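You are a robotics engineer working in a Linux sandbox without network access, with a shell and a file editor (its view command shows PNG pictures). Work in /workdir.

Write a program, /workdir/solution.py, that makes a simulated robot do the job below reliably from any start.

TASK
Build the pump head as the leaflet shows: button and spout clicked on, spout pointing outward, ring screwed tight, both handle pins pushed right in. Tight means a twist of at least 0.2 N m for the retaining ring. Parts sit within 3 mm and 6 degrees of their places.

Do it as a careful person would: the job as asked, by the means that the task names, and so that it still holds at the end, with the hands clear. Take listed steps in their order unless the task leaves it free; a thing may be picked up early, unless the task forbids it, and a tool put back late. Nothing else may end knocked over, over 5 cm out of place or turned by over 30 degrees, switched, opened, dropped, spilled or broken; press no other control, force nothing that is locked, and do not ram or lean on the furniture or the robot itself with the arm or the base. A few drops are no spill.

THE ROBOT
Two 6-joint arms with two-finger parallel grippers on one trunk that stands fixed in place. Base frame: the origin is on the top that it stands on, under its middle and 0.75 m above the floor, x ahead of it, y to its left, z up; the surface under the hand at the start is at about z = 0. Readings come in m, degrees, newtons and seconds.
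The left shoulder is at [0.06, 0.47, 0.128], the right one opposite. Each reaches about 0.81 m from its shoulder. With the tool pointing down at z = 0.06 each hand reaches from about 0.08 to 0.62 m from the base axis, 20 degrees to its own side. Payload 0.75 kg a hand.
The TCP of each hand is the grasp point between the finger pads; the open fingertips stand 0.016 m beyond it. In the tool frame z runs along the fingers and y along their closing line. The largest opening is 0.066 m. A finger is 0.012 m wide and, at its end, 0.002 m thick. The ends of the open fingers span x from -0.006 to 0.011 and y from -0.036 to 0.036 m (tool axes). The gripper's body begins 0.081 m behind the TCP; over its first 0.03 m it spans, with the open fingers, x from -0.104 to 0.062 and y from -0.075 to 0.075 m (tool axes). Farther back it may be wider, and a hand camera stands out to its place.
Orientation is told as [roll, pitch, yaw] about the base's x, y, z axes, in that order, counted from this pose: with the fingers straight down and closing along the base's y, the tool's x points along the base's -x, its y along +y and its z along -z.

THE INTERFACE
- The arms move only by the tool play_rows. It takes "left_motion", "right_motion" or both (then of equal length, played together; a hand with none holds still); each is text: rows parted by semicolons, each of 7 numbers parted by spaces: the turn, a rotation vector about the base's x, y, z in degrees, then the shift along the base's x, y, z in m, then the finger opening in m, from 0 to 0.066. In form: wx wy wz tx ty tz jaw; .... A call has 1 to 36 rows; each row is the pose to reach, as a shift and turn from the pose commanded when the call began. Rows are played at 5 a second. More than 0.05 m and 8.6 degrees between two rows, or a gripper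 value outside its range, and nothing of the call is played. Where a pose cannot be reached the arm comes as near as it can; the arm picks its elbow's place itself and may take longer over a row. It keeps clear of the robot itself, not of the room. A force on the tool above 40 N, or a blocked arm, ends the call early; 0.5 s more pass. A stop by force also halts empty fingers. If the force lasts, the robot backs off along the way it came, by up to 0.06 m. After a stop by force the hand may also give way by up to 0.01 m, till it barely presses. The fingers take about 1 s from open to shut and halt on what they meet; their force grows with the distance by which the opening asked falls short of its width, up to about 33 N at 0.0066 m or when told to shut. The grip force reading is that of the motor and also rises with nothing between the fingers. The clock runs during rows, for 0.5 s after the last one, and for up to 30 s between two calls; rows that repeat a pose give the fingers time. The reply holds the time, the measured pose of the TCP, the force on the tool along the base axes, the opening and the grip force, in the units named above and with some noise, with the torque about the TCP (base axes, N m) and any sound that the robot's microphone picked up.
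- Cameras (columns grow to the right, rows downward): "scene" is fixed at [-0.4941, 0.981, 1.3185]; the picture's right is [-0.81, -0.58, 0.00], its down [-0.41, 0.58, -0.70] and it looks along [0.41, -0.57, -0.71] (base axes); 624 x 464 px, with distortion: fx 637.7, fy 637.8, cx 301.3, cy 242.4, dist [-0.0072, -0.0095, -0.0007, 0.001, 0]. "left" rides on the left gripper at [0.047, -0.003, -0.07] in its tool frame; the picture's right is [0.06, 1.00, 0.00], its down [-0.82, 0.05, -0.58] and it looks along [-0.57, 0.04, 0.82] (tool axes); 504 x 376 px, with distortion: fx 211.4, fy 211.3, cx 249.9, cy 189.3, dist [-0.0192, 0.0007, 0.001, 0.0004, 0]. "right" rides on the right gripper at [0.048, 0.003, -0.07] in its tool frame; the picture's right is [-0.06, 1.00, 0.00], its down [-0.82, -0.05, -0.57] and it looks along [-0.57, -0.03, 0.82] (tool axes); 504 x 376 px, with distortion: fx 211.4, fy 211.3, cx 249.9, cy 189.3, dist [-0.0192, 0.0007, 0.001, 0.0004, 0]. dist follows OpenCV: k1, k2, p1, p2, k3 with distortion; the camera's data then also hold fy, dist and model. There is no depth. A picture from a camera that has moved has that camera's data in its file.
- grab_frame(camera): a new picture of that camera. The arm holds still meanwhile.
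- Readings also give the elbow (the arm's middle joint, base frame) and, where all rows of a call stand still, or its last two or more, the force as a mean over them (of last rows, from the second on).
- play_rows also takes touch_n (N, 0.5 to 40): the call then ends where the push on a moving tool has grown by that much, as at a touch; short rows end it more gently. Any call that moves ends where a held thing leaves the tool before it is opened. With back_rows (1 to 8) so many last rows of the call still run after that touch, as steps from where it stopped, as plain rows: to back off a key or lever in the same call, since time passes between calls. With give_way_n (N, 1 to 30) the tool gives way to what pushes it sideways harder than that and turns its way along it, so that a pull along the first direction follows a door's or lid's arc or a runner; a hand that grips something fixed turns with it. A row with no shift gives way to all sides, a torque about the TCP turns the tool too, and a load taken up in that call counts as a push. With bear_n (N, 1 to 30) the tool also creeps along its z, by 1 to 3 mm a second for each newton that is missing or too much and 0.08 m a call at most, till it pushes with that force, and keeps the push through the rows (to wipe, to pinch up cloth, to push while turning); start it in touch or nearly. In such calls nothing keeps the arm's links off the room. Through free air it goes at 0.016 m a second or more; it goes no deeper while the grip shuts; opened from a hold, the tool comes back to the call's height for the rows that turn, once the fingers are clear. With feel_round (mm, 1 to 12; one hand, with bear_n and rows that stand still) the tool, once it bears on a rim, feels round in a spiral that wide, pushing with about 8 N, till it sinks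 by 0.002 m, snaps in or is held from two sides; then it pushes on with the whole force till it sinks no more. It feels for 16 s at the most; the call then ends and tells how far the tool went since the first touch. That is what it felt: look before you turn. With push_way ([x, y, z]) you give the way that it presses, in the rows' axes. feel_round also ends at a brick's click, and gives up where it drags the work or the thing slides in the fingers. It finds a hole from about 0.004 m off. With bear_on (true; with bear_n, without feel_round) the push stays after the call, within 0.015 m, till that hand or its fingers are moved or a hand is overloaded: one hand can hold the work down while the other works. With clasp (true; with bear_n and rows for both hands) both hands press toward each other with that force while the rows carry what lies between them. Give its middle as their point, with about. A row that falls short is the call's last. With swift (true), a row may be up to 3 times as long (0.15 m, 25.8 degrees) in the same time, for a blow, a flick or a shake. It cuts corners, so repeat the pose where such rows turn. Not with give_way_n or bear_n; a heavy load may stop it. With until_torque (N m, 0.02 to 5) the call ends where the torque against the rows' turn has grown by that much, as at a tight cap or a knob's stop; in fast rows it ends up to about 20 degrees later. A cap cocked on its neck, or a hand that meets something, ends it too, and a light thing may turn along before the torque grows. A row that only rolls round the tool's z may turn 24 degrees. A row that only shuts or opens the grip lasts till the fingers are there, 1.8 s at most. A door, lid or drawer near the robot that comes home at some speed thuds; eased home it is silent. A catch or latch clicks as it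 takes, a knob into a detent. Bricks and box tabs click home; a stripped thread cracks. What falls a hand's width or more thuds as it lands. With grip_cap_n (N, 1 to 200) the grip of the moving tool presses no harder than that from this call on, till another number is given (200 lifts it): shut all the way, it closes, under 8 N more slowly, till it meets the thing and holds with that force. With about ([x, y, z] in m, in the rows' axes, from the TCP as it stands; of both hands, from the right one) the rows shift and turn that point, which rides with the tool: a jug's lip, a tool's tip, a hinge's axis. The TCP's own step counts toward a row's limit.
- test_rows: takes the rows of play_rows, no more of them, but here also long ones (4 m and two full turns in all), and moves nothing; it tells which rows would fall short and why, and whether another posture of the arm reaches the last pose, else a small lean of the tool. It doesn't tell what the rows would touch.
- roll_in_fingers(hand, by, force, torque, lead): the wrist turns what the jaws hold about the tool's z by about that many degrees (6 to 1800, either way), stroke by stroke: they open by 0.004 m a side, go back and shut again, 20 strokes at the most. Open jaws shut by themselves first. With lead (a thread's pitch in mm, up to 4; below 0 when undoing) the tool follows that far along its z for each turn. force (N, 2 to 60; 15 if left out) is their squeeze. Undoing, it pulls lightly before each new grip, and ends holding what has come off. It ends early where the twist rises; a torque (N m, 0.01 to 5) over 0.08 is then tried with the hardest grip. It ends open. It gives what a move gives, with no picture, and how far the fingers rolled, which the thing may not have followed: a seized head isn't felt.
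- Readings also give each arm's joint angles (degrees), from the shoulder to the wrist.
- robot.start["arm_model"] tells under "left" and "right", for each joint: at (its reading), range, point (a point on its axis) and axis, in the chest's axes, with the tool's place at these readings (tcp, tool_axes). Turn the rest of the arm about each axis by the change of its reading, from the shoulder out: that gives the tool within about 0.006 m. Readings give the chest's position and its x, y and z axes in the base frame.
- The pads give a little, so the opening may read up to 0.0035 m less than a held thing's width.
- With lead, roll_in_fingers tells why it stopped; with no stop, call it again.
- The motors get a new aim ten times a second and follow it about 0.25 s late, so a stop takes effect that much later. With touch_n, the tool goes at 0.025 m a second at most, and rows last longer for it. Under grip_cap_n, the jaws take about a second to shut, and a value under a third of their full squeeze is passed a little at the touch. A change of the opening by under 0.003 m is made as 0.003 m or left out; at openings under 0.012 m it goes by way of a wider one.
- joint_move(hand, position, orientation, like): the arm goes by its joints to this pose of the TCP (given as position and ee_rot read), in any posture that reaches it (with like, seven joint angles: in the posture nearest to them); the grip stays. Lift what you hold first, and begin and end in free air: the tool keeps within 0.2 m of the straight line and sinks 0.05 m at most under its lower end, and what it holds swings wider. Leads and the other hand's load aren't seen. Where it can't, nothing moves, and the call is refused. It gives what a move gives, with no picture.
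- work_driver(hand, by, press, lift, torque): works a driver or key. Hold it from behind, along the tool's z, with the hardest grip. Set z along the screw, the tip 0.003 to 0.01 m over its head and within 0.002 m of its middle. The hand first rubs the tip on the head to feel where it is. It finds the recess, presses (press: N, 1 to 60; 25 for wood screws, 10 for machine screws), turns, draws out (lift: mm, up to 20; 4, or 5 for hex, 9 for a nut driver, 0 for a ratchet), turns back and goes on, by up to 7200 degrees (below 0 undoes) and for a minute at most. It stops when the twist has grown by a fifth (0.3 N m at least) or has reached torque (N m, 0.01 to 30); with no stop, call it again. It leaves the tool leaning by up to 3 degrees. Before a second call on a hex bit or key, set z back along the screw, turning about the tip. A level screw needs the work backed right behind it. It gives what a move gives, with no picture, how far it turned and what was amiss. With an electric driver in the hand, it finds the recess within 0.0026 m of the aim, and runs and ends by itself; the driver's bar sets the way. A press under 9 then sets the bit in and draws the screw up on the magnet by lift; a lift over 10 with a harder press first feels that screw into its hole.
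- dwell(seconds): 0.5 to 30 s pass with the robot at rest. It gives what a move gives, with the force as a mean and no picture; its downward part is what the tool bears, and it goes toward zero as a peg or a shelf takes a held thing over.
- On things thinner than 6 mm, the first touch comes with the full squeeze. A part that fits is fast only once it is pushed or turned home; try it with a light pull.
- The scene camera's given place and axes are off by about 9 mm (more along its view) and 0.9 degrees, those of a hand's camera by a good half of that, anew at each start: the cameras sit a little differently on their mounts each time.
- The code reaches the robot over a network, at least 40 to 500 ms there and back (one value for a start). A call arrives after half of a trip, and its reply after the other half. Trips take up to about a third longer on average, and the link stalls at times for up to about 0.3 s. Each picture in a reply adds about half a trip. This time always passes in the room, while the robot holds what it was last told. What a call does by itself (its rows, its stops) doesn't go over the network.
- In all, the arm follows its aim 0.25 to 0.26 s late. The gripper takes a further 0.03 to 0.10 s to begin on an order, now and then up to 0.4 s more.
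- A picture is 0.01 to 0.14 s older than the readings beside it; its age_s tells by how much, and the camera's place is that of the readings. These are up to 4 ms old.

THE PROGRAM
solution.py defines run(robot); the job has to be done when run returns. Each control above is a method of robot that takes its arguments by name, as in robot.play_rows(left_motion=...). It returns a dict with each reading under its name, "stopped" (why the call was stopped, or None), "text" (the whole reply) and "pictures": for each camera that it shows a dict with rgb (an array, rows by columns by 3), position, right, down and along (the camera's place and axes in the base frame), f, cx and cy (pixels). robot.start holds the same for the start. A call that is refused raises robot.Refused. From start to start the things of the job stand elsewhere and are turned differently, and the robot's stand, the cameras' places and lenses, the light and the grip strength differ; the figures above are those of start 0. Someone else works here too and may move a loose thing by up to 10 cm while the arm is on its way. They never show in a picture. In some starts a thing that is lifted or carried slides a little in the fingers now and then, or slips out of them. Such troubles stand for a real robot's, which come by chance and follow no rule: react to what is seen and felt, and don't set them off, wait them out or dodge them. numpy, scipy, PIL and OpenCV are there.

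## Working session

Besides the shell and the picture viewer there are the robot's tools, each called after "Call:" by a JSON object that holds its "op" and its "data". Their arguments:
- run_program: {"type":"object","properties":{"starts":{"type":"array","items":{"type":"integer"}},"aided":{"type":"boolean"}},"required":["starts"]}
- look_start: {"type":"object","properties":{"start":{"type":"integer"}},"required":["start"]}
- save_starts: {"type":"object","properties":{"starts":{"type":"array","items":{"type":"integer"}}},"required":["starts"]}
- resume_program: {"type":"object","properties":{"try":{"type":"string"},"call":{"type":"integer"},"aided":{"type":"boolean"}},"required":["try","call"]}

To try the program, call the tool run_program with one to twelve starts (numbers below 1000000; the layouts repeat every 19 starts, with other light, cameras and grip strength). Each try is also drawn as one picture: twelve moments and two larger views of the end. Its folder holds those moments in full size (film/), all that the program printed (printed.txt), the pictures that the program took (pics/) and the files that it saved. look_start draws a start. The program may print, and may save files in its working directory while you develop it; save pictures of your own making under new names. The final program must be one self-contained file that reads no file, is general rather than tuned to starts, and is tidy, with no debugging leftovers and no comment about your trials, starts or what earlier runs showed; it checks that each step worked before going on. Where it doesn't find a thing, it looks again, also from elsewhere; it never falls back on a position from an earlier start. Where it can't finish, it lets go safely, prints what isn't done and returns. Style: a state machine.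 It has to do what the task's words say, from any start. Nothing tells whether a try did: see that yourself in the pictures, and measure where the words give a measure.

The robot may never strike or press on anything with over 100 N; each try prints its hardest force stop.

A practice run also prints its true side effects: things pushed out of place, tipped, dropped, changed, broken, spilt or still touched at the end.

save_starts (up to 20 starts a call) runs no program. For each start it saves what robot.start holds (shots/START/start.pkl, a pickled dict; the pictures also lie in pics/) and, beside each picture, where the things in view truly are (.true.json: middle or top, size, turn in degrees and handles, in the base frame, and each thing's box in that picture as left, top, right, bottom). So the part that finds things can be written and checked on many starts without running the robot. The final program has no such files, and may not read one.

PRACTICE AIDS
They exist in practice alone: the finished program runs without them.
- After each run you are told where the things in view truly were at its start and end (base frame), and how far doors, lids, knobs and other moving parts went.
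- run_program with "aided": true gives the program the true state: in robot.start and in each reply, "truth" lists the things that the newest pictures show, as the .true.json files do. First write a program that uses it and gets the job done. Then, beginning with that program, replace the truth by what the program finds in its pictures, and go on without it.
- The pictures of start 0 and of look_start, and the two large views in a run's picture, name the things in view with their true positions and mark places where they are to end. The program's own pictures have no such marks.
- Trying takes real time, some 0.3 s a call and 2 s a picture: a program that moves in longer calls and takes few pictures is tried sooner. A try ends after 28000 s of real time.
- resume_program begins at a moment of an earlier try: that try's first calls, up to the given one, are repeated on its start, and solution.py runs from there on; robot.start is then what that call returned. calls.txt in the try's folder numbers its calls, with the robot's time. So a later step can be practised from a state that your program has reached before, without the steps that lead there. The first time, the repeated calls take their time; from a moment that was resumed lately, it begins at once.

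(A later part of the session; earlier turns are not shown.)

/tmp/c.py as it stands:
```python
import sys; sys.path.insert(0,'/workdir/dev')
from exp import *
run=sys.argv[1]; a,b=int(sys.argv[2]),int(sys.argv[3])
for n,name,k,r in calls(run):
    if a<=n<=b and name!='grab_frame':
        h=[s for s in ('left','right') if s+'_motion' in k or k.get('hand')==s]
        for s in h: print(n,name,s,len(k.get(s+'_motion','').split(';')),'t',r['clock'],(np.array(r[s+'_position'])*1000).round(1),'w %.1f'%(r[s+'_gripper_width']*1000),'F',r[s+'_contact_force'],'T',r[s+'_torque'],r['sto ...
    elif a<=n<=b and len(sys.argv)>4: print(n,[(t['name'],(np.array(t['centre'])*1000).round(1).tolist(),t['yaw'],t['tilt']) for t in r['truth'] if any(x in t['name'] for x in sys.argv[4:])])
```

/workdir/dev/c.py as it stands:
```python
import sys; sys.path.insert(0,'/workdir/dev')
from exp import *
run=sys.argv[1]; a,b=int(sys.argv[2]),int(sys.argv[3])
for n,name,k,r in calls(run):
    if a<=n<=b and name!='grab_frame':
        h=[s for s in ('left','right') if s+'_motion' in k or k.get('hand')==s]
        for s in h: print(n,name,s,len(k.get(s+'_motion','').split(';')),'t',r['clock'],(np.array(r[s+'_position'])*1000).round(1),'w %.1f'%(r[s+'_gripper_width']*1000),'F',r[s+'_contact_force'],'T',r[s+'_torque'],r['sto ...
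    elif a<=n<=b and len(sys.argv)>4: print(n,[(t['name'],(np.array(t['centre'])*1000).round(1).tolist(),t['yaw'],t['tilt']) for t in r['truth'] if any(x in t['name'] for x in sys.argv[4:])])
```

Call:
{"op": "run_program", "data": {"starts": [0,1,2,3,4,5,6,7,8,10], "aided": true}}

```text
start 0: the program ran to its end; ended at 2453 s after 1323 calls; force stops 0; side effects: none; picture: runs/034_start0/film.png
truly, at the start (base frame, m): pump housing middle [0.306, 0.055, 0.027], turned 120.0 degrees; air valve middle [0.263, 0.2, 0.025], turned -98.0 degrees; pump spring middle [0.101, -0.021, 0.017], turned 37.0 degrees; pump bellows middle [0.163, -0.34, 0.023], turned 129.0 degrees; carrying handle middle [0.314, -0.136, 0.008], turned 21.0 degrees; handle pin middle [0.316, 0.246, 0.016], turned 93.0 degrees; handle pin middle [0.316, 0.171, 0.016], turned 93.0 degrees; pump button middle [0.065, -0.188, 0.009], turned 158.0 degrees; retaining ring middle [0.267, -0.351, 0.01], turned 32.0 degrees; pouring spout middle [0.282, 0.349, 0.012], turned 70.0 degrees; leaflet middle [0.558, 0.028, 0.133], turned -95.0 degrees
truly, at the end (base frame, m): pump housing middle [0.245, 0.002, 0.027], turned 96.0 degrees; carrying handle middle [0.211, -0.002, 0.036], turned 96.0 degrees; handle pin middle [0.239, 0.051, 0.035], turned -79.0 degrees; handle pin middle [0.249, -0.045, 0.035], turned 8.0 degrees; pump button middle [0.244, 0.001, 0.067], turned 70.0 degrees; retaining ring middle [0.244, 0.002, 0.056], turned 97.0 degrees; pouring spout middle [0.329, 0.009, 0.037], turned 93.0 degrees; leaflet middle [0.558, 0.028, 0.133], turned -95.0 degrees
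insert: the left arm finds no clear way
insert: the spout does not go in
check: the pin is not where it was
insert: the housing is not where it was
insert: the housing is not where it was
insert: the housing is not where it was
insert: the pin does not go in
insert: the pin does not go in
pinch: a pin still stands out
pinch: a pin still stands out
pinch: the housing is not where it was
pinch: the pin is not where it was
Traceback (most recent call last):
  File "/workdir/dev/runner.py", line 51, in go
    state=job.advance(state)
  File "/workdir/dev/core.py", line 2058, in advance
    return state()
  File "/workdir/dev/core.py", line 2190, in pinch
    pin = min((t for t in self.fitted if t.kind == 'pin'), key=lambda t: distance(self.fitted[t], seat))
ValueError: min() iterable argument is empty

start 1: the program ran to its end; ended at 1626 s after 809 calls; force stops 1, the hardest at 40 N; side effects: none; picture: runs/034_start1/film.png
truly, at the start (base frame, m): pump housing middle [0.363, 0.033, 0.027], turned 8.0 degrees; air valve middle [0.46, 0.136, 0.017], turned 148.0 degrees; pump spring middle [0.472, 0.187, 0.017], turned -45.0 degrees; pump bellows middle [0.179, -0.298, 0.023], turned -104.0 degrees; carrying handle middle [0.375, -0.138, 0.008], turned 86.0 degrees; handle pin middle [0.366, 0.296, 0.016], turned 93.0 degrees; handle pin middle [0.366, 0.221, 0.016], turned 93.0 degrees; pump button middle [0.155, -0.181, 0.009], turned -115.0 degrees; retaining ring middle [0.258, -0.139, 0.01], turned -103.0 degrees; pouring spout middle [0.291, 0.333, 0.015], turned -24.0 degrees; leaflet middle [0.624, 0.007, 0.133], turned -93.0 degrees
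truly, at the end (base frame, m): pump housing middle [0.26, -0.028, 0.027], turned 119.0 degrees; carrying handle middle [0.231, -0.045, 0.036], turned 119.0 degrees; handle pin middle [0.236, 0.013, 0.035], turned -56.0 degrees; pump button middle [0.26, -0.028, 0.067], turned -149.0 degrees; retaining ring middle [0.26, -0.028, 0.056], turned -68.0 degrees; pouring spout middle [0.334, 0.013, 0.037], turned 119.0 degrees
insert: the handle does not go in
fetch: there is no room for this grip on the pin
relay: no grip brings the pin to its place
fetch: the pin is not where it was
fetch: there is no room for this grip on the pin
insert: the left arm is far from its goal
insert: the housing is not where it was
insert: the left arm is far from its goal
pinch: the right arm finds no clear way
pinch: the right arm finds no clear way
pinch: the left arm was stopped: stopped in row 8 (left hand): the force on the tool passed its limit at 40 N (the readings are from after the stop); the commanded pose is now the measured one
The pump head is built.

start 2: the program ran to its end; ended at 1608 s after 1027 calls; force stops 0; side effects: none; picture: runs/034_start2/film.png
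truly, at the start (base frame, m): pump housing middle [0.272, 0.025, 0.027], turned 107.0 degrees; air valve middle [0.453, -0.009, 0.017], turned 157.0 degrees; pump spring middle [0.405, -0.001, 0.017], turned -123.0 degrees; pump bellows middle [0.451, -0.103, 0.023], turned -85.0 degrees; carrying handle middle [0.326, -0.176, 0.008], turned -87.0 degrees; handle pin middle [0.366, 0.246, 0.016], turned 93.0 degrees; handle pin middle [0.366, 0.171, 0.016], turned 93.0 degrees; pump button middle [0.125, -0.08, 0.009], turned 162.0 degrees; retaining ring middle [0.301, -0.355, 0.01], turned 133.0 degrees; pouring spout middle [0.316, 0.365, 0.007], turned -5.0 degrees; leaflet middle [0.611, 0.04, 0.133], turned -90.0 degrees
truly, at the end (base frame, m): pump housing middle [0.261, -0.013, 0.027], turned -123.0 degrees; carrying handle middle [0.291, -0.032, 0.04], turned -123.0 degrees; handle pin middle [0.231, -0.064, 0.035], turned 76.0 degrees; handle pin middle [0.186, 0.15, 0.007], turned 116.0 degrees; pump button middle [0.262, -0.013, 0.067], turned -98.0 degrees; retaining ring middle [0.262, -0.013, 0.056], turned -90.0 degrees; pouring spout middle [0.191, 0.034, 0.037], turned -125.0 degrees; bezel ring middle [0.369, 0.59, 0.006], turned -90.0 degrees
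fetch: the spout is not where it was
insert: the pin does not go in
check: the pin is not where it was
insert: the left arm finds no clear way
insert: the left arm finds no clear way
insert: the left arm finds no clear way
insert: the left arm finds no clear way
insert: the left arm finds no clear way
insert: the housing is not where it was
insert: the pin does not go in
insert: the pin does not go in
Not done: the pin is not fitted; the pins are not pushed right in

start 3: the program ran to its end; ended at 2052 s after 1008 calls; force stops 0; side effects: none; picture: runs/034_start3/film.png
truly, at the start (base frame, m): pump housing middle [0.169, 0.063, 0.027], turned 122.0 degrees; air valve middle [0.341, 0.024, 0.017], turned -144.0 degrees; pump spring middle [0.37, 0.257, 0.017], turned -140.0 degrees; pump bellows middle [0.254, -0.103, 0.023], turned 100.0 degrees; carrying handle middle [0.379, -0.249, 0.008], turned -139.0 degrees; handle pin middle [0.266, 0.296, 0.016], turned 93.0 degrees; handle pin middle [0.266, 0.221, 0.016], turned 93.0 degrees; pump button middle [0.091, -0.08, 0.009], turned -75.0 degrees; retaining ring middle [0.122, -0.277, 0.01], turned 13.0 degrees; pouring spout middle [0.224, 0.348, 0.024], turned -101.0 degrees; leaflet middle [0.527, 0.06, 0.133], turned -89.0 degrees
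truly, at the end (base frame, m): pump housing middle [0.242, -0.105, 0.027], turned 82.0 degrees; carrying handle middle [0.209, -0.101, 0.036], turned 82.0 degrees; handle pin middle [0.269, 0.095, 0.006], turned 89.0 degrees; handle pin middle [0.266, 0.221, 0.016], turned 93.0 degrees; pump button middle [0.242, -0.104, 0.067], turned 32.0 degrees; retaining ring middle [0.242, -0.105, 0.056], turned 24.0 degrees; pouring spout middle [0.326, -0.117, 0.037], turned 80.0 degrees; bezel ring middle [0.269, 0.64, 0.006], turned -90.0 degrees; push button middle [0.174, 0.686, 0.008], turned -90.0 degrees; bezel ring middle [0.269, 0.725, 0.006], turned -90.0 degrees
fetch: there is no room for this grip on the pin
relay: no grip brings the pin to its place
insert: the housing is not where it was
insert: the housing is not where it was
insert: the housing is not where it was
insert: the left arm is far from its goal
insert: the pin does not go in
insert: the pin does not go in
Not done: the pin is not fitted; the pin is not fitted; the pins are not pushed right in

start 4: the program ran to its end; ended at 2409 s after 1257 calls; force stops 0; side effects: none; picture: runs/034_start4/film.png
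truly, at the start (base frame, m): pump housing middle [0.251, 0.019, 0.027], turned -162.0 degrees; air valve middle [0.448, 0.151, 0.017], turned 93.0 degrees; pump spring middle [0.443, 0.255, 0.017], turned -100.0 degrees; pump bellows middle [0.189, -0.279, 0.023], turned 105.0 degrees; carrying handle middle [0.376, -0.186, 0.008], turned 180.0 degrees; handle pin middle [0.366, 0.246, 0.016], turned 93.0 degrees; handle pin middle [0.366, 0.171, 0.016], turned 93.0 degrees; pump button middle [0.148, -0.152, 0.009], turned 45.0 degrees; retaining ring middle [0.289, -0.298, 0.01], turned 61.0 degrees; pouring spout middle [0.224, 0.321, 0.007], turned 3.0 degrees; leaflet middle [0.607, -0.027, 0.133], turned -93.0 degrees
truly, at the end (base frame, m): pump housing middle [0.261, -0.049, 0.027], turned 74.0 degrees; carrying handle middle [0.225, -0.04, 0.036], turned 74.0 degrees; handle pin middle [0.273, 0.008, 0.034], turned -104.0 degrees; pump button middle [0.26, -0.049, 0.067], turned -122.0 degrees; retaining ring middle [0.26, -0.049, 0.056], turned -37.0 degrees; pouring spout middle [0.342, -0.074, 0.037], turned 72.0 degrees; bezel ring middle [0.369, 0.59, 0.006], turned -90.0 degrees; push button middle [0.274, 0.636, 0.008], turned -90.0 degrees; bezel ring middle [0.369, 0.675, 0.006], turned -90.0 degrees
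insert: the housing is not where it was
insert: the left arm is far from its goal
insert: the left arm is far from its goal
insert: the left arm is far from its goal
insert: the housing is not where it was
insert: the left arm is far from its goal
insert: the pin does not go in
insert: the housing is not where it was
insert: the pin does not go in
insert: the housing is not where it was
insert: the housing is not where it was
insert: the housing is not where it was
check: the pin is not where it was
relay: no grip brings the pin to its place
fetch: the pin is not where it was
Not done: the pin is not fitted; the pins are not pushed right in

start 5: the program ran to its end; ended at 1593 s after 919 calls; force stops 0; side effects: none; picture: runs/034_start5/film.png
truly, at the start (base frame, m): pump housing middle [0.292, 0.025, 0.027], turned -88.0 degrees; air valve middle [0.31, 0.197, 0.025], turned 168.0 degrees; pump spring middle [0.461, 0.116, 0.017], turned -16.0 degrees; pump bellows middle [0.088, -0.059, 0.023], turned -172.0 degrees; carrying handle middle [0.437, -0.142, 0.008], turned -163.0 degrees; handle pin middle [0.366, 0.296, 0.016], turned 93.0 degrees; handle pin middle [0.366, 0.221, 0.016], turned 93.0 degrees; pump button middle [0.291, -0.125, 0.009], turned 19.0 degrees; retaining ring middle [0.286, -0.253, 0.01], turned -111.0 degrees; pouring spout middle [0.325, 0.393, 0.012], turned 41.0 degrees; leaflet middle [0.613, 0.156, 0.133], turned -85.0 degrees
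truly, at the end (base frame, m): pump housing middle [0.387, -0.031, 0.027], turned 150.0 degrees; carrying handle middle [0.397, -0.096, 0.029], turned -160.0 degrees; handle pin middle [0.272, -0.156, 0.006], turned -30.0 degrees; handle pin middle [0.366, 0.221, 0.016], turned 93.0 degrees; pump button middle [0.387, -0.032, 0.067], turned -84.0 degrees; retaining ring middle [0.387, -0.031, 0.056], turned 180.0 degrees; pouring spout middle [0.429, 0.043, 0.037], turned 153.0 degrees; bezel ring middle [0.369, 0.725, 0.006], turned -90.0 degrees; leaflet middle [0.613, 0.156, 0.133], turned -85.0 degrees
relay: the bellows is not where it was
insert: the housing is not where it was
recover: the pin is not where it was
relay: no grip brings the pin to its place
fetch: the pin is not where it was
insert: the housing is not where it was
insert: the housing is not where it was
insert: the housing is not where it was
insert: the housing is not where it was
Not done: the pin is not fitted; the pin is not fitted; the pins are not pushed right in

start 6: the program ran to its end; ended at 466 s after 231 calls; force stops 3, the hardest at 53 N; side effects: none; picture: runs/034_start6/film.png
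truly, at the start (base frame, m): pump housing middle [0.376, 0.036, 0.027], turned -5.0 degrees; air valve middle [0.111, 0.112, 0.017], turned -156.0 degrees; pump spring middle [0.3, 0.281, 0.025], turned 97.0 degrees; pump bellows middle [0.164, 0.023, 0.023], turned 50.0 degrees; carrying handle middle [0.376, -0.203, 0.008], turned -15.0 degrees; handle pin middle [0.366, 0.246, 0.016], turned 93.0 degrees; handle pin middle [0.366, 0.171, 0.016], turned 93.0 degrees; pump button middle [0.129, -0.142, 0.009], turned -94.0 degrees; retaining ring middle [0.452, -0.372, 0.01], turned -126.0 degrees; pouring spout middle [0.302, 0.347, 0.012], turned 119.0 degrees; leaflet middle [0.605, 0.008, 0.133], turned -93.0 degrees
truly, at the end (base frame, m): pump housing middle [0.377, 0.036, 0.027], turned -5.0 degrees; air valve middle [0.377, 0.037, 0.031], turned -110.0 degrees; pump spring middle [0.377, 0.035, 0.037], turned -147.0 degrees; pump bellows middle [0.212, 0.057, 0.023], turned 138.0 degrees; carrying handle middle [0.376, -0.203, 0.008], turned -15.0 degrees; handle pin middle [0.366, 0.246, 0.016], turned 93.0 degrees; handle pin middle [0.366, 0.171, 0.016], turned 93.0 degrees; pump button middle [0.129, -0.142, 0.009], turned -94.0 degrees; retaining ring middle [0.452, -0.372, 0.01], turned -126.0 degrees; pouring spout middle [0.302, 0.347, 0.012], turned 119.0 degrees; bezel ring middle [0.369, 0.59, 0.006], turned -90.0 degrees; push button middle [0.274, 0.636, 0.008], turned -90.0 degrees; bezel ring middle [0.369, 0.675, 0.006], turned -90.0 degrees
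fetch: the fingers closed to 0.0 mm on the spring
fetch: the left arm was stopped: stopped in row 7 (left hand): the force on the tool passed its limit at 47 N (the readings are from after the stop); the commanded pose is now the measured one
fetch: the left arm was stopped: stopped in row 5 (left hand): the force on the tool passed its limit at 51 N (the readings are from after the stop); the commanded pose is now the measured one
insert: the spring is not where it was
insert: the left arm is far from its goal
fetch: the right arm finds no clear way
fetch: the right arm finds no clear way
fetch: the right arm finds no clear way
fetch: the right arm finds no clear way
fetch: the right arm finds no clear way
insert: the right arm finds no clear way
insert: the right arm finds no clear way
insert: the right arm finds no clear way
insert: the right arm finds no clear way
Not done: the bellows is not fitted; the button is not fitted; the ring is not fitted; the ring is not tight; the spout is not fitted; the handle is not fitted; the pin is not fitted; the pin is not fitted; the pins are not pushed right in

start 7: the program ran to its end; ended at 1377 s after 736 calls; force stops 1, the hardest at 40 N; side effects: none; picture: runs/034_start7/film.png
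truly, at the start (base frame, m): pump housing middle [0.102, -0.154, 0.027], turned 111.0 degrees; air valve middle [0.377, -0.177, 0.017], turned 158.0 degrees; pump spring middle [0.152, 0.081, 0.017], turned -98.0 degrees; pump bellows middle [0.308, -0.487, 0.023], turned -149.0 degrees; carrying handle middle [0.421, -0.294, 0.008], turned 85.0 degrees; handle pin middle [0.366, 0.046, 0.016], turned 93.0 degrees; handle pin middle [0.366, -0.029, 0.016], turned 93.0 degrees; pump button middle [0.303, -0.314, 0.009], turned 144.0 degrees; retaining ring middle [0.216, -0.47, 0.01], turned 77.0 degrees; pouring spout middle [0.328, 0.144, 0.012], turned 39.0 degrees; bezel ring middle [0.369, 0.475, 0.006], turned -90.0 degrees; bezel ring middle [0.369, 0.39, 0.006], turned -90.0 degrees; leaflet middle [0.623, 0.75, 0.133], turned -90.0 degrees
truly, at the end (base frame, m): pump housing middle [0.285, -0.131, 0.027], turned 98.0 degrees; carrying handle middle [0.251, -0.135, 0.036], turned 98.0 degrees; handle pin middle [0.277, -0.079, 0.035], turned -77.0 degrees; handle pin middle [0.29, -0.178, 0.035], turned 101.0 degrees; pump button middle [0.284, -0.13, 0.067], turned 76.0 degrees; retaining ring middle [0.284, -0.131, 0.056], turned -100.0 degrees; pouring spout middle [0.368, -0.119, 0.037], turned 99.0 degrees; leaflet middle [0.597, -0.071, 0.133], turned -85.0 degrees; bezel ring middle [0.369, 0.39, 0.006], turned -90.0 degrees
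pinch: the left arm was stopped: stopped in row 7 (left hand): the force on the tool passed its limit at 40 N (the readings are from after the stop); the commanded pose is now the measured one
pinch: the pin is not where it was
pinch: the housing is not where it was
Traceback (most recent call last):
  File "/workdir/dev/runner.py", line 51, in go
    state=job.advance(state)
  File "/workdir/dev/core.py", line 2058, in advance
    return state()
  File "/workdir/dev/core.py", line 2190, in pinch
    pin = min((t for t in self.fitted if t.kind == 'pin'), key=lambda t: distance(self.fitted[t], seat))
ValueError: min() iterable argument is empty

start 8: the program ran to its end; ended at 535 s after 270 calls; force stops 0; side effects: none; picture: runs/034_start8/film.png
truly, at the start (base frame, m): pump housing middle [0.174, -0.013, 0.027], turned -75.0 degrees; air valve middle [0.321, -0.116, 0.017], turned -165.0 degrees; pump spring middle [0.267, 0.091, 0.017], turned -73.0 degrees; pump bellows middle [0.353, 0.015, 0.023], turned -76.0 degrees; carrying handle middle [0.363, -0.315, 0.008], turned 34.0 degrees; handle pin middle [0.266, 0.246, 0.016], turned 93.0 degrees; handle pin middle [0.266, 0.171, 0.016], turned 93.0 degrees; pump button middle [0.25, -0.155, 0.009], turned 173.0 degrees; retaining ring middle [0.209, -0.311, 0.01], turned 26.0 degrees; pouring spout middle [0.182, 0.279, 0.015], turned 151.0 degrees; leaflet middle [0.521, 0.03, 0.133], turned -92.0 degrees
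truly, at the end (base frame, m): pump housing middle [0.173, -0.015, 0.027], turned -75.0 degrees; carrying handle middle [0.363, -0.315, 0.008], turned 34.0 degrees; handle pin middle [0.266, 0.246, 0.016], turned 93.0 degrees; handle pin middle [0.266, 0.171, 0.016], turned 93.0 degrees; pump button middle [0.174, -0.014, 0.067], turned -143.0 degrees; retaining ring middle [0.174, -0.014, 0.062], turned -66.0 degrees; pouring spout middle [0.182, 0.279, 0.015], turned 151.0 degrees
insert: the left arm finds no clear way
insert: the left arm finds no clear way
screw: the left arm cannot reach there
screw: the left arm cannot reach there
screw: the left arm cannot reach there
screw: the left arm cannot reach there
screw: the left arm cannot reach there
screw: the left arm cannot reach there
screw: the left arm cannot reach there
screw: the left arm cannot reach there
screw: the left arm cannot reach there
Not done: the ring is not tight; the spout is not fitted; the handle is not fitted; the pin is not fitted; the pin is not fitted; the pins are not pushed right in

start 10: the program ran to its end; ended at 1101 s after 638 calls; force stops 0; side effects: none; picture: runs/034_start10/film.png
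truly, at the start (base frame, m): pump housing middle [0.188, 0.054, 0.027], turned -115.0 degrees; air valve middle [0.386, 0.086, 0.017], turned -131.0 degrees; pump spring middle [0.315, 0.077, 0.017], turned 114.0 degrees; pump bellows middle [0.354, -0.077, 0.023], turned 27.0 degrees; carrying handle middle [0.446, -0.249, 0.008], turned -111.0 degrees; handle pin middle [0.316, 0.296, 0.016], turned 93.0 degrees; handle pin middle [0.316, 0.221, 0.016], turned 93.0 degrees; pump button middle [0.183, -0.138, 0.009], turned 160.0 degrees; retaining ring middle [0.262, -0.362, 0.01], turned 68.0 degrees; pouring spout middle [0.246, 0.35, 0.028], turned -90.0 degrees; leaflet middle [0.557, 0.164, 0.133], turned -84.0 degrees
truly, at the end (base frame, m): pump housing middle [0.267, -0.009, 0.027], turned 152.0 degrees; carrying handle middle [0.252, -0.039, 0.036], turned 152.0 degrees; handle pin middle [0.227, 0.04, 0.007], turned 126.0 degrees; handle pin middle [0.316, 0.221, 0.016], turned 93.0 degrees; pump button middle [0.268, -0.009, 0.067], turned 51.0 degrees; retaining ring middle [0.267, -0.009, 0.056], turned 80.0 degrees; pouring spout middle [0.306, 0.066, 0.037], turned 153.0 degrees; bezel ring middle [0.319, 0.64, 0.006], turned -90.0 degrees; push button middle [0.224, 0.686, 0.008], turned -90.0 degrees; bezel ring middle [0.319, 0.725, 0.006], turned -90.0 degrees; leaflet middle [0.557, 0.164, 0.133], turned -84.0 degrees
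insert: the pin does not go in
insert: the pin is not where it was
relay: no grip brings the pin to its place
relay: no grip brings the pin to its place
relay: no grip brings the pin to its place
relay: no grip brings the pin to its place
Not done: the pin is not fitted; the pin is not fitted; the pins are not pushed right in
```

```bash
cd /workdir; cp -r src /tmp/src_034; for s in 1 7; do echo S$s; awk '/\[.pin.\]/{p=1} p' runs/034_start$s/log.txt | grep -v "choose\|arrange" | cut -c1-210 | tail -n 48; done
```

```text
S1
== 673 t 1334.3 search ['pin']
    locate housing lost False sc 0.48 at [284. -17.  38.] z [-0.01  0.    1.  ] true (258 -21 27 y115 t0)
== 688 t None fetch ['pin']
== 688 t None insert ['pin']
    fit housing sc 0.48 paint 0.73 at [285. -20.  37.] yaw 26 true (258 -21 27 y115 t0)
    fit housing sc 0.59 paint 0.85 at [285. -17.  37.] yaw 25 true (258 -21 27 y115 t0)
    watch [-0.27 59.11 37.76  2.47  0.38 -0.38] sc [0.58 0.42 0.47 0.39] F [-0.7  0.1 -1.3] true (282 -72 35 y25 t95) (221 56 95 y-61 t92) | (258 -21 27 y115 t0)
    watch [ 0.99 -1.4  34.57 -0.15 -0.04  0.11] sc [0.56 0.44 0.53 0.36] F [-0.7  0.4 -1. ] true (282 -72 35 y25 t95) (222 52 35 y128 t89) | (258 -21 27 y115 t0)
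    watch [-0.56  0.4  27.41  0.05 -0.    0.01] sc [0.56 0.37 0.49 0.52] F [-0.3 -1.  -1.2] true (282 -72 35 y25 t95) (226 46 36 y131 t89) | (258 -21 27 y115 t0)
insert: the left arm is far from its goal
== 711 t 1429.4 recover ['pin']
== 715 t 1434.6 fetch ['pin']
== 715 t 1434.6 insert ['pin']
    fit housing sc 0.42 paint 0.72 at [286. -24.  37.] yaw 19 true (259 -22 27 y115 t0)
    fit housing sc 0.47 paint 0.80 at [284. -17.  38.] yaw 25 true (259 -22 27 y115 t0)
    watch [ 0.27 56.77 34.97 -0.21  0.38  0.18] sc [0.47 0.39 0.54 0.58] F [ 0.2  0.  -0.4] true (282 -74 35 y25 t95) (223 52 92 y138 t89) | (259 -22 27 y115 t0)
    watch [ 0.79 -0.76 32.39  0.09 -0.16  0.16] sc [0.46 0.39 0.46 0.39] F [ 0.4 -0.8 -0.3] true (282 -74 35 y25 t95) (224 49 35 y143 t89) | (259 -22 27 y115 t0)
    watch [ 0.05  0.16 26.73 -0.03 -0.03  0.18] sc [0.42 0.35 0.46 0.4 ] F [0.7 0.8 0. ] true (282 -74 35 y25 t95) (227 44 36 y137 t89) | (259 -22 27 y115 t0)
    watch [ 0.33  0.62 20.55 -0.12 -0.63  0.17] sc [0.42 0.33 0.47 0.34] F [ 1.2 -3.1 -0.1] true (282 -73 35 y25 t95) (229 38 36 y135 t89) | (259 -22 27 y115 t0)
    watch [ 0.74 -0.14 13.1   0.07 -0.07  0.16] sc [0.4  0.35 0.57 0.28] F [ 1.1 -0.7 -1.6] true (282 -73 35 y26 t95) (232 32 36 y141 t89) | (259 -22 27 y115 t0)
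    watch [ 0.29 -0.31  7.38 -0.28  0.51  0.2 ] sc [0.39 0.37 0.59 0.18] F [-1.2  5.1 -2.3] true (282 -74 35 y25 t95) (235 26 36 y135 t89) | (259 -22 27 y115 t0)
== 743 t 1485.0 check ['pin']
    fit housing sc 0.41 paint 0.81 at [287. -23.  36.] yaw 25 true (259 -22 27 y115 t0)
    measure pin off [ 0.71 -1.34 -0.65  0.58  0.04  0.04] sc 0.48 paint 0.78 true (282 -74 35 y25 t95) (235 27 35 y-61 t94) | (259 -22 27 y115 t0)
== 745 t None pinch ['pinch']
    pinch_pins !! the right arm finds no clear way 
pinch: the right arm finds no clear way
== 745 t None recover ['pinch']
== 747 t 1489.5 pinch ['pinch']
    pinch_pins !! the right arm finds no clear way 
pinch: the right arm finds no clear way
== 747 t 1489.5 recover ['pinch']
== 749 t 1492.9 pinch ['pinch']
    fit housing sc 0.43 paint 0.76 at [284. -17.  37.] yaw 25 true (259 -22 27 y115 t0)
    fit housing sc 0.56 paint 0.78 at [281. -11.  37.] yaw 25 true (259 -22 27 y115 t0)
    pinch_pins !! the left arm was stopped: stopped in row 8 (left hand): the force on the tool passed its limit at 40 N (the readings are from after the stop); the commanded pose is now the measured one (20, 0
pinch: the left arm was stopped: stopped in row 8 (left hand): the force on the tool passed its limit at 40 N (the readings are from after the stop); the commanded pose is now the measured one
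== 769 t 1540.2 recover ['pinch']
== 777 t 1553.7 pinch ['pinch']
    fit housing sc 0.43 paint 0.80 at [284. -19.  37.] yaw 28 true (259 -25 27 y117 t0)
    fit housing sc 0.31 paint 0.66 at [284. -15.  39.] yaw 26 true (259 -25 27 y117 t0)
    pinch_pins (26, 0, array([-16.77,  33.14,   0.98]), array([  9.02, -30.7 ,   1.33]))
    fit housing sc 0.37 paint 0.62 at [286. -23.  39.] yaw 29 true (260 -28 27 y119 t0)
    measure pin off [-0.07  0.13  0.19 -0.    0.18 -0.03] sc 0.76 paint 0.98 true (283 -70 35 y30 t93) (236 13 35 y-56 t92) | (260 -28 27 y119 t0)
    fit housing sc 0.39 paint 0.76 at [280. -12.  39.] yaw 29 true (260 -28 27 y119 t0)
    measure pin off [ 0.13 -0.61 -0.49 -1.95  0.49 -0.05] sc 0.78 paint 0.95 true (283 -70 35 y30 t93) (236 13 35 y-56 t92) | (260 -28 27 y119 t0)
== 803 t None finish []
The pump head is built.
S7
    take right housing w 59.7 z [ 0.    0.17 -0.99] held [-0.09  0.03 -0.03 -0.28 -0.2   0.35]
    fit housing sc 0.41 paint 0.67 at [ 326. -130.   38.] yaw 30 true (316 -140 27 y121 t0)
== 604 t None pinch ['pinch']
    fit housing sc 0.50 paint 0.75 at [ 328. -132.   38.] yaw 30 true (316 -140 27 y121 t0)
    fit housing sc 0.43 paint 0.72 at [ 325. -129.   37.] yaw 30 true (316 -140 27 y121 t0)
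    pinch_pins !! the left arm was stopped: stopped in row 7 (left hand): the force on the tool passed its limit at 40 N (the readings are from after the stop); the commanded pose is now the measured one (20, 0
pinch: the left arm was stopped: stopped in row 7 (left hand): the force on the tool passed its limit at 40 N (the readings are from after the stop); the commanded pose is now the measured one
== 624 t 1144.5 recover ['pinch']
== 632 t 1157.4 pinch ['pinch']
    fit housing sc 0.49 paint 0.76 at [ 327. -133.   38.] yaw 29 true (314 -140 27 y120 t0)
    fit housing sc 0.50 paint 0.66 at [ 324. -130.   38.] yaw 30 true (314 -140 27 y120 t0)
    pinch_pins (26, 0, array([-8.62, 18.23,  1.46]), array([ 12.01, -11.6 ,  -2.33]))
    fit housing sc 0.33 paint 0.75 at [ 322. -138.   37.] yaw 26 true (304 -137 27 y112 t0)
    measure !! the pin is not where it was pin off None sc 0.15 paint 0.57 true (285 -90 35 y0 t93) (320 -183 35 y116 t93) | (304 -137 27 y112 t0)
pinch: the pin is not where it was
== 658 t None recover ['pinch']
== 660 t 1212.5 pinch ['pinch']
    fit housing sc 0.48 paint 0.81 at [ 321. -140.   37.] yaw 21 true (304 -137 27 y112 t0)
    fit housing sc 0.51 paint 0.75 at [ 317. -137.   38.] yaw 21 true (304 -137 27 y112 t0)
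    pinch_pins (26, 0, array([-3.22,  7.28, -0.41]), array([  3.17, -21.43,   6.53]))
    fit !! the housing is not where it was housing sc 0.19 paint 0.56 at [ 315. -129.   38.] yaw 21 true (285 -131 27 y98 t0)
    measure !! the housing is not where it was pin off None sc 0.55 paint 0.78 true (277 -79 35 y-77 t93) (290 -178 35 y101 t93) | (285 -131 27 y98 t0)
pinch: the housing is not where it was
== 686 t None recover ['pinch']
== 688 t 1269.0 search ['pinch']
    locate housing lost False sc 0.44 at [ 298. -129.   39.] z [0.01 0.   1.  ] true (285 -131 27 y98 t0)
== 703 t None pinch ['pinch']
    fit housing sc 0.46 paint 0.71 at [ 299. -130.   37.] yaw 11 true (285 -131 27 y98 t0)
    fit housing sc 0.46 paint 0.71 at [ 299. -130.   37.] yaw 11 true (285 -131 27 y98 t0)
    pinch_pins (26, 0, array([-2.7 ,  7.98,  0.15]), array([-4.6 , -3.14, -0.06]))
Traceback (most recent call last):
  File "/workdir/dev/runner.py", line 51, in go
    state=job.advance(state)
  File "/workdir/dev/core.py", line 2058, in advance
    return state()
  File "/workdir/dev/core.py", line 2190, in pinch
    pin = min((t for t in self.fitted if t.kind == 'pin'), key=lambda t: distance(self.fitted[t], seat))
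ValueError: min() iterable argument is empty

Traceback (most recent call last):
  File "/workdir/dev/runner.py", line 51, in go
    state=job.advance(state)
  File "/workdir/dev/core.py", line 2058, in advance
    return state()
  File "/workdir/dev/core.py", line 2190, in pinch
    pin = min((t for t in self.fitted if t.kind == 'pin'), key=lambda t: distance(self.fitted[t], seat))
ValueError: min() iterable argument is empty
```

View /workdir/runs/034_start1/film.png

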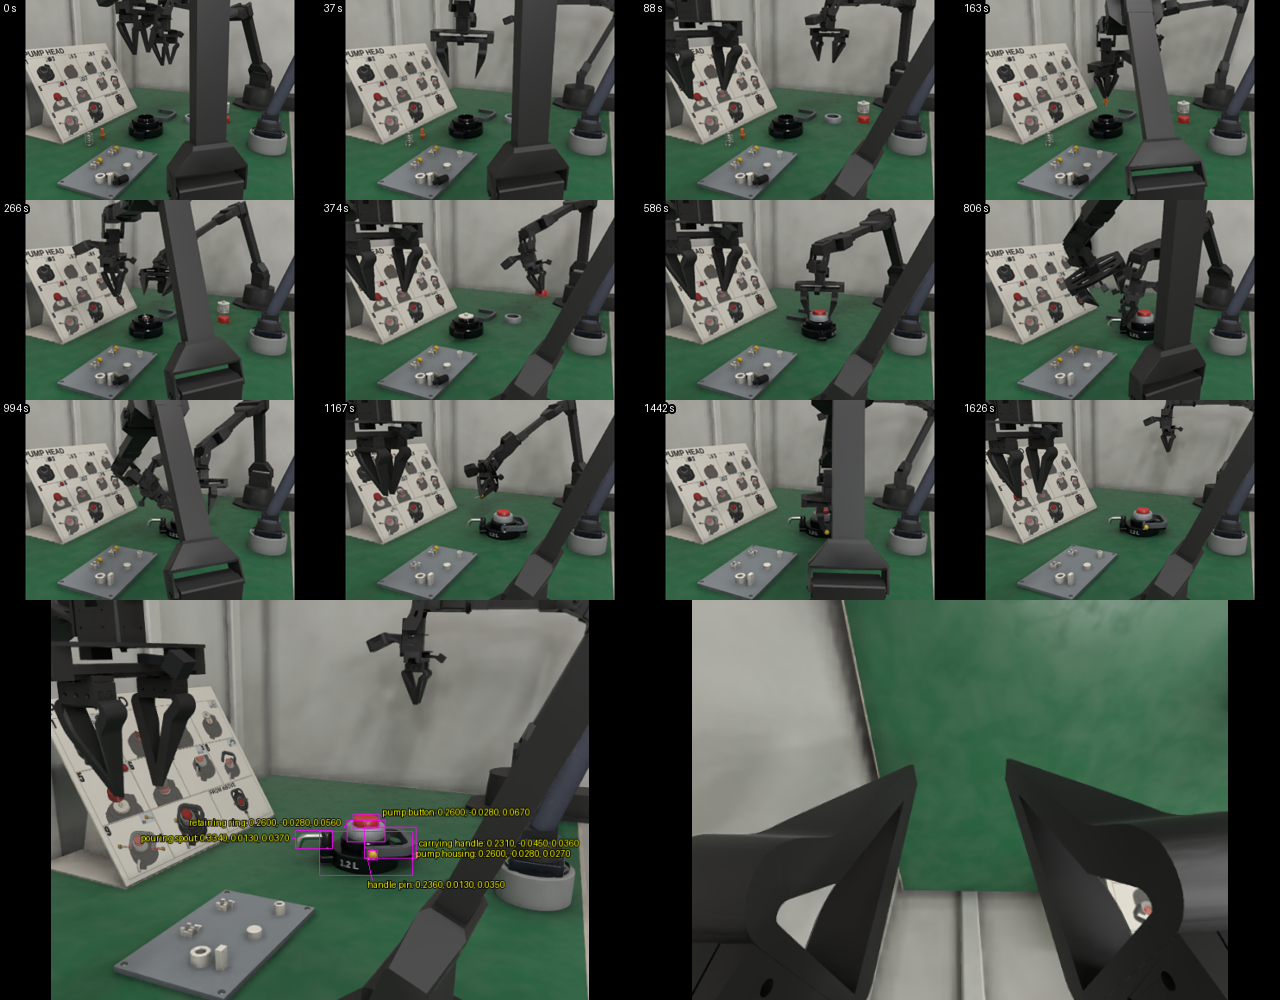

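```bash
cd /workdir/dev; python3 c.py 034_start1 756 803 pin housing | grep -v "w 40\|w 39" | cut -c1-220; grep -h -o "heard[^'\"]*" ../runs/034_start*/calls.txt | sort | uniq -c
```

```text
756 play_rows left 6 t 1512.3 [224.2  55.6  45.8] w 0.0 F [-0.2, 1.9, -0.7] T [0.1, 0.02, -0.02]  []
757 play_rows left 5 t 1514.1 [224.4  51.1  45.6] w 0.0 F [-1.1, 1.9, -1.8] T [-0.09, -0.06, -0.01]  []
761 [('pump housing', [259.0, -22.0, 27.0], 115.0, 0), ('handle pin', [282.0, -74.0, 35.0], 25.0, 95), ('handle pin', [236.0, 24.0, 35.0], -61.0, 93)]
762 play_rows right 6 t 1524.9 [ 295.5 -112.    41.7] w 0.0 F [-5.3, -3.3, -1.4] T [0.05, -0.21, -0.12]  []
763 play_rows right 5 t 1526.7 [ 294.9 -108.7   41. ] w 0.0 F [2.3, 1.9, -0.5] T [-0.08, 0.23, 0.08]  []
764 play_rows left 6 t 1528.7 [226.7  48.4  46. ] w 0.0 F [0.0, -0.9, -0.5] T [0.11, 0.06, 0.04]  []
765 play_rows right 6 t 1530.7 [ 292.5 -104.5   40.9] w 0.0 F [2.0, 2.4, 0.6] T [-0.1, 0.13, 0.11]  []
766 play_rows left 8 t 1533.1 [228.5  46.   47.8] w 0.0 F [-3.7, 10.3, 1.6] T [0.23, 0.11, 0.03]  []
766 play_rows right 8 t 1533.1 [ 290.3 -100.6   41.4] w 0.0 F [-4.8, -12.6, 0.4] T [0.07, -0.19, -0.22]  []
767 play_rows left 8 t 1535.5 [228.8  45.6  47.1] w 0.0 F [-11.3, 22.8, 1.8] T [0.07, 0.07, -0.04]  []
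767 play_rows right 8 t 1535.5 [ 291.7 -100.2   41.3] w 0.0 F [5.6, -18.4, 1.0] T [-0.11, 0.1, -0.02]  []
768 play_rows left 8 t 1537.9 [228.7  45.   46. ] w 0.0 F [-13.4, 29.9, 1.3] T [0.23, 0.07, -0.06]  []
768 play_rows right 8 t 1537.9 [292.9 -99.9  41.2] w 0.0 F [7.4, -25.0, 1.0] T [-0.19, -0.17, -0.03]  []
769 play_rows left 8 t 1540.2 [228.6  45.4  43.6] w 0.0 F [-0.4, 0.9, -0.8] T [-0.13, -0.07, -0.06] stopped in row 8 (left hand): the force on the tool passed its limit at 40 N (the readings are from after the stop); the
769 play_rows right 8 t 1540.2 [294.8 -98.9  41.2] w 0.0 F [-0.1, -1.3, 0.2] T [0.07, -0.03, -0.06] stopped in row 8 (left hand): the force on the tool passed its limit at 40 N (the readings are from after the stop); the
770 play_rows left 3 t 1541.6 [228.6  45.   43.9] w 0.0 F [0.8, -0.3, -4.1] T [0.06, 0.08, 0.02]  []
771 play_rows left 3 t 1543.2 [228.2  44.2  44.9] w 7.9 F [-1.1, -0.5, -3.5] T [0.25, 0.03, -0.02]  []
772 play_rows left 9 t 1545.8 [215.4  69.4  66.6] w 7.9 F [0.4, 0.3, -1.9] T [-0.16, -0.05, -0.04]  []
773 joint_move left 1 t 1546.8 [215.4  69.4  66.7] w 7.9 F [0.1, 0.0, -0.8] T [-0.2, -0.06, -0.02]  []
774 play_rows right 3 t 1548.3 [295.9 -99.6  41. ] w 0.0 F [2.1, 1.8, -4.2] T [0.01, 0.09, -0.03]  []
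775 play_rows right 3 t 1549.9 [296.1 -99.3  41.7] w 7.9 F [2.3, 2.1, -2.9] T [-0.05, 0.12, 0.03]  []
776 play_rows right 10 t 1552.7 [ 309.1 -133.1   63.7] w 7.9 F [-0.4, 1.1, -0.2] T [0.05, -0.01, -0.06]  []
777 joint_move right 1 t 1553.7 [ 309.1 -133.2   63.8] w 7.9 F [1.9, 1.4, -0.7] T [-0.01, 0.09, 0.04]  []
778 play_rows right 10 t 1558.0 [ 327.6 -184.5  122.2] w 7.9 F [6.7, 6.3, -0.6] T [0.11, -0.07, -0.08]  []
779 play_rows right 10 t 1560.8 [ 324.3 -390.8  212.9] w 7.9 F [7.1, 2.1, 1.8] T [0.12, -0.17, -0.01]  []
780 play_rows right 9 t 1563.4 [ 292.1 -456.8  240.5] w 7.9 F [2.3, 0.7, 1.0] T [0.05, 0.09, -0.05]  []
782 [('pump housing', [259.0, -25.0, 27.0], 117.0, 0), ('handle pin', [280.0, -67.0, 35.0], 28.0, 92), ('handle pin', [236.0, 17.0, 35.0], -50.0, 93)]
783 play_rows left 6 t 1567.8 [219.9  49.6  46.5] w 0.0 F [-0.2, 2.0, -1.1] T [-0.18, -0.02, -0.02]  []
784 play_rows left 5 t 1569.7 [222.   46.6  45.5] w 0.0 F [-0.3, 0.1, -1.7] T [-0.17, 0.02, -0.01]  []
788 [('pump housing', [259.0, -25.0, 27.0], 117.0, 0), ('handle pin', [280.0, -67.0, 35.0], 28.0, 92), ('handle pin', [236.0, 17.0, 35.0], -50.0, 93)]
789 play_rows right 6 t 1580.4 [ 299.3 -115.9   43.3] w 0.0 F [2.8, 1.2, -0.3] T [-0.02, 0.19, 0.04]  []
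790 play_rows right 5 t 1582.3 [ 298.1 -112.5   42.3] w 0.0 F [0.7, -1.1, -0.3] T [-0.07, 0.2, 0.12]  []
791 play_rows left 6 t 1584.3 [223.4  43.7  45.9] w 0.0 F [-0.6, 1.3, -1.6] T [0.03, -0.02, 0.0]  []
792 play_rows right 6 t 1586.3 [ 296.1 -108.9   41.2] w 0.0 F [1.2, 0.3, -2.0] T [0.02, 0.07, 0.04]  []
793 play_rows left 8 t 1588.7 [224.7  40.1  48.1] w 0.0 F [-4.1, 9.9, 0.5] T [-0.05, -0.04, -0.04]  []
793 play_rows right 8 t 1588.7 [ 292.6 -103.6   42.6] w 0.0 F [-4.5, -10.1, 0.2] T [0.09, -0.22, -0.1]  []
794 play_rows left 8 t 1591.1 [225.1  39.4  47.5] w 0.0 F [-9.0, 21.7, 2.8] T [0.28, 0.17, 0.06]  []
794 play_rows right 8 t 1591.1 [ 294.  -103.3   42.1] w 0.0 F [2.1, -21.5, 0.8] T [-0.02, -0.04, -0.17]  []
795 play_rows left 8 t 1593.5 [225.5  38.8  46.7] w 0.0 F [-13.5, 28.4, 1.0] T [0.25, 0.23, 0.05]  []
795 play_rows right 8 t 1593.5 [ 295.5 -103.1   42.3] w 0.0 F [5.2, -24.8, 0.1] T [-0.16, -0.3, -0.05]  []
796 play_rows left 8 t 1595.9 [225.   37.9  47.2] w 0.0 F [-16.4, 34.4, 0.0] T [0.38, 0.12, -0.05]  []
796 play_rows right 8 t 1595.9 [ 297.6 -102.5   42.3] w 0.0 F [9.4, -30.7, 0.8] T [-0.24, -0.06, -0.01]  []
797 play_rows left 3 t 1597.3 [224.7  37.8  47.2] w 0.0 F [-0.9, -1.3, -1.7] T [-0.1, -0.03, 0.0]  []
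797 play_rows right 3 t 1597.3 [ 298.6 -102.5   42.4] w 0.0 F [0.9, 0.4, -0.4] T [0.12, -0.17, -0.08]  []
798 play_rows left 11 t 1600.3 [212.   78.4  58.4] w 0.0 F [1.4, -3.2, 0.2] T [0.2, 0.08, 0.04]  []
800 play_rows right 10 t 1605.2 [ 313.7 -135.    55.2] w 0.0 F [-2.3, -0.9, -2.3] T [0.09, -0.21, -0.09]  []
802 [('pump housing', [260.0, -28.0, 27.0], 119.0, 0), ('handle pin', [283.0, -70.0, 35.0], 30.0, 93), ('handle pin', [236.0, 13.0, 35.0], -56.0, 92)]
803 [('pump housing', [260.0, -28.0, 27.0], 119.0, 0), ('handle pin', [283.0, -70.0, 35.0], 30.0, 93), ('handle pin', [236.0, 13.0, 35.0], -56.0, 92)]
```

```bash
cd /workdir; for s in 0; do echo S$s; awk '/\[.pin.\]/{p=1} p' runs/034_start$s/log.txt | grep -v "choose\|arrange" | cut -c1-200 | head -n 75; done
```

```text
S0
== 597 t None fetch ['pin']
    fit pin sc 0.54 paint 0.91 at [323. 247.  13.] yaw -1 true (316 246 16 y93 t91) (316 171 16 y93 t91)
    fit pin sc 0.49 paint 0.91 at [323. 247.  12.] yaw 0 true (316 246 16 y93 t91) (316 171 16 y93 t91)
    take left pin w 11.6 z [ 0.   0.1 -1. ] held [-0.89  0.03  0.34 -0.03 -0.24 -0.72]
== 612 t None fetch ['pin']
== 612 t None insert ['pin']
    fit housing sc 0.43 paint 0.82 at [278.  20.  40.] yaw 63 true (269 3 27 y151 t0)
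    fit housing sc 0.46 paint 0.86 at [282.  15.  38.] yaw 59 true (269 3 27 y151 t0)
    watch [15.27 56.83 32.57  5.8   0.24 -0.93] sc [0.43 0.41 0.5  0.45] F [ 0.1  0.2 -0.6] true (197 43 94 y-100 t94) (316 171 16 y93 t91) | (269 3 27 y151 t0)
    watch [-0.49 -0.95 33.21 -0.09  0.74 -0.15] sc [0.44 0.49 0.63 0.28] F [-1.7  2.6 -2.5] true (197 43 36 y-124 t89) (316 171 16 y93 t91) | (269 3 27 y151 t0)
    watch [ 0.41 -0.28 26.37  0.28  0.17 -0.03] sc [0.45 0.44 0.61 0.31] F [-0.9  1.2 -2.2] true (203 40 37 y-122 t89) (316 171 16 y93 t91) | (269 3 27 y151 t0)
    watch [ 0.37 -0.2  20.68 -0.05 -0.28 -0.01] sc [0.42 0.43 0.59 0.32] F [-1.4  2.  -1.3] true (207 38 37 y-123 t89) (316 171 16 y93 t91) | (269 3 27 y151 t0)
    watch [ 0.67 -0.31 14.49 -0.35 -0.63 -0.06] sc [0.45 0.27 0.55 0.36] F [-1.6  0.7 -1.8] true (213 34 37 y-125 t89) (316 171 16 y93 t91) | (269 3 27 y151 t0)
    watch [ 0.45 -0.03  8.06  0.08 -0.12 -0.17] sc [0.44 0.29 0.56 0.23] F [-1.3  1.8 -1.9] true (219 32 37 y-124 t89) (316 171 16 y93 t91) | (270 3 27 y151 t0)
== 640 t 1196.4 check ['pin']
    fit housing sc 0.38 paint 0.86 at [281.  18.  38.] yaw 59 true (270 3 27 y151 t0)
    measure pin off [-0.3  -1.36  2.21  2.05  0.42  0.03] sc 0.52 paint 0.76 true (218 31 35 y-101 t95) (316 171 16 y93 t91) | (270 3 27 y151 t0)
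    fit housing sc 0.40 paint 0.89 at [274.  23.  38.] yaw 60 true (270 3 27 y151 t0)
    fit housing sc 0.39 paint 0.92 at [274.  23.  38.] yaw 60 true (270 3 27 y151 t0)
    take left housing w 59.7 z [ 0.    0.01 -1.  ] held [-0.36  0.01  0.41 -0.03 -0.16  0.03]
    fit housing sc 0.46 paint 0.90 at [251.   1.  38.] yaw 149 true (268 1 27 y-119 t0)
== 661 t None fetch ['pin']
    fit pin sc 0.50 paint 0.92 at [322. 173.  13.] yaw -1 true (240 -50 35 y-9 t95) (316 171 16 y93 t91)
    fit pin sc 0.48 paint 0.93 at [322. 173.  13.] yaw 0 true (240 -50 35 y-9 t95) (316 171 16 y93 t91)
    take left pin w 11.6 z [-0.    0.15 -0.99] held [-1.21  0.03  0.33 -0.03 -0.13 -0.54]
== 672 t None fetch ['pin']
== 672 t None insert ['pin']
    fit housing sc 0.49 paint 0.83 at [251.   3.  37.] yaw 146 true (268 1 27 y-119 t0)
    fit housing sc 0.54 paint 0.74 at [250.   1.  39.] yaw 149 true (268 1 27 y-119 t0)
    watch [ 1.74 61.71 19.19  0.1   1.19  0.01] sc [0.49 0.25 0.48 0.32] F [ 1.5 -0.4 -0.2] true (312 74 95 y-125 t92) | (268 1 27 y-119 t0)
    watch [-0.49  0.39 30.85  0.05 -0.53 -0.11] sc [0.48 0.16 0.49 0.27] F [-2.3  2.2 -2.1] true (320 83 34 y-124 t92) | (268 1 27 y-119 t0)
    watch [ 0.22  0.03 27.02  0.03 -0.18 -0.03] sc [0.48 0.16 0.52 0.26] F [ 1.4 -1.  -1. ] true (317 80 34 y-121 t91) | (268 1 27 y-119 t0)
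    watch [ 0.6  -0.71 21.15 -0.12 -0.96  0.03] sc [0.45 0.18 0.46 0.26] F [-3.2  4.2 -1.7] true (314 74 34 y-129 t92) | (268 1 27 y-119 t0)
    watch [ 0.79 -0.29 14.   -0.06  0.15  0.04] sc [0.42 0.16 0.47 0.26] F [-2.1  1.7 -1.7] true (311 67 34 y-130 t92) | (268 1 27 y-119 t0)
    watch [-0.16 -1.35  7.12 -0.02  0.69  0.11] sc [0.46 0.21 0.47 0.42] F [ 3.9 -4.9  0. ] true (309 61 33 y-130 t92) | (268 1 27 y-119 t0)
== 701 t 1304.7 check ['pin']
    fit housing sc 0.35 paint 0.73 at [261.  11.  32.] yaw 149 true (268 1 27 y-119 t0)
    measure !! the pin is not where it was pin off None sc 0.14 paint 0.17 true (322 57 7 y174 t90) | (268 1 27 y-119 t0)
check: the pin is not where it was
== 703 t None recover ['pin']
== 705 t 1307.8 search ['pin']
    locate pin lost False sc 0.68 at [327.  53.   6.] z [ 0.08  1.   -0.04] true (322 57 7 y174 t90)
== 718 t None fetch ['pin']
    fit pin sc 0.63 paint 0.96 at [326.  50.   3.] yaw -92 true (322 57 7 y174 t90)
    fit pin sc 0.60 paint 0.97 at [326.  52.   5.] yaw -90 true (322 57 7 y174 t90)
    take left pin w 11.6 z [-0.01 -0.46 -0.89] held [ 0.58  0.1   2.16 -0.02  1.23 -0.26]
== 733 t None fetch ['pin']
== 733 t None insert ['pin']
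    fit !! the housing is not where it was housing sc 0.14 paint 0.16 at [261.  11.  32.] yaw 149 true (268 1 27 y-119 t0)
insert: the housing is not where it was
== 735 t None recover ['pin']
== 737 t 1378.3 search ['pin']
    locate housing lost False sc 0.44 at [251.   0.  37.] z [-0.01 -0.    1.  ] true (268 1 27 y-119 t0)
== 752 t None fetch ['pin']
== 752 t None insert ['pin']
    fit housing sc 0.53 paint 0.86 at [251.   2.  38.] yaw 150 true (268 1 27 y-119 t0)
    fit housing sc 0.54 paint 0.64 at [250.   0.  39.] yaw 149 true (268 1 27 y-119 t0)
    watch [-67.69   1.98  21.76  -0.43  -0.33  -0.64] sc [0.48 0.15 0.44 0.47] F [ 0.1  0.1 -0.2] true (240 -50 35 y-9 t95) (312 73 94 y147 t84) | (268 1 27 y-119 t0)
    watch [-0.07 -0.27 32.12  0.65 -0.02 -0.44] sc [0.45 0.11 0.46 0.22] F [-1.7  1.8 -1.2] true (240 -50 35 y-9 t95) (320 81 27 y147 t84) | (268 1 27 y-119 t0)
    watch [-0.25  0.69 26.62 -0.19 -0.33 -0.56] sc [0.37 0.11 0.49 0.16] F [ 1.9 -3.  -0.7] true (240 -50 35 y-9 t95) (317 76 27 y147 t84) | (268 1 27 y-119 t0)
    watch [-0.58  0.32 27.31 -0.74 -0.4  -0.8 ] sc [0.37 0.12 0.5  0.18] F [ 2.9 -2.6  0.2] true (240 -50 35 y-9 t95) (318 75 27 y147 t84) | (268 1 27 y-119 t0)
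    watch [-0.26  0.24 26.81  0.15 -0.09 -1.51] sc [0.37 0.11 0.51 0.17] F [-0.8 -0.2 -1.5] true (240 -50 35 y-9 t95) (318 75 27 y147 t84) | (268 1 27 y-119 t0)
    watch [-0.37  0.13 21.13 -0.14 -0.15 -0.11] sc [0.37 0.1  0.5  0.16] F [-1.9  1.6 -1.1] true (240 -50 35 y-9 t95) (315 69 27 y147 t84) | (268 1 27 y-119 t0)
    watch [-0.44  1.08 14.07 -0.12 -0.08  0.05] sc [0.37 0.14 0.57 0.21] F [-4.2  4.3 -2.7] true (240 -50 35 y-9 t95) (311 63 27 y147 t84) | (268 1 27 y-119 t0)
    watch !! the housing is not where it was [-0.44  0.62 15.25  0.32 -0.08  0.05] sc [0.37 0.14 0.57 0.21] F [-2.6  3.9 -1.9] true (239 -52 34 y-8 t95) (309 59 27 y147 t84) | (267 0 27 y-119 t0)
insert: the housing is not where it was
== 794 t None recover ['pin']
== 798 t 1492.7 search ['pin']
    locate housing lost False sc 0.45 at [250.  -2.  38.] z [-0.01  0.    1.  ] true (267 0 27 y-119 t0)
== 814 t None fetch ['pin']
== 814 t None insert ['pin']
    fit housing sc 0.52 paint 0.87 at [249.  -0.  38.] yaw 150 true (267 0 27 y-119 t0)
    fit housing sc 0.55 paint 0.68 at [249.  -1.  39.] yaw 149 true (267 0 27 y-119 t0)
    watch [-65.31   2.26  20.47  -0.87  -0.02  -0.49] sc [0.49 0.15 0.43 0.32] F [ 0.9 -0.6  0.4] true (239 -52 34 y-7 t95) (310 71 92 y147 t84) | (267 0 27 y-119 t0)
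    watch [-0.69 -0.1  31.41 -0.19  0.1  -0.1 ] sc [0.47 0.11 0.44 0.28] F [ 1.9 -1.6 -0.5] true (239 -52 34 y-7 t95) (319 80 28 y147 t84) | (267 0 27 y-119 t0)
```

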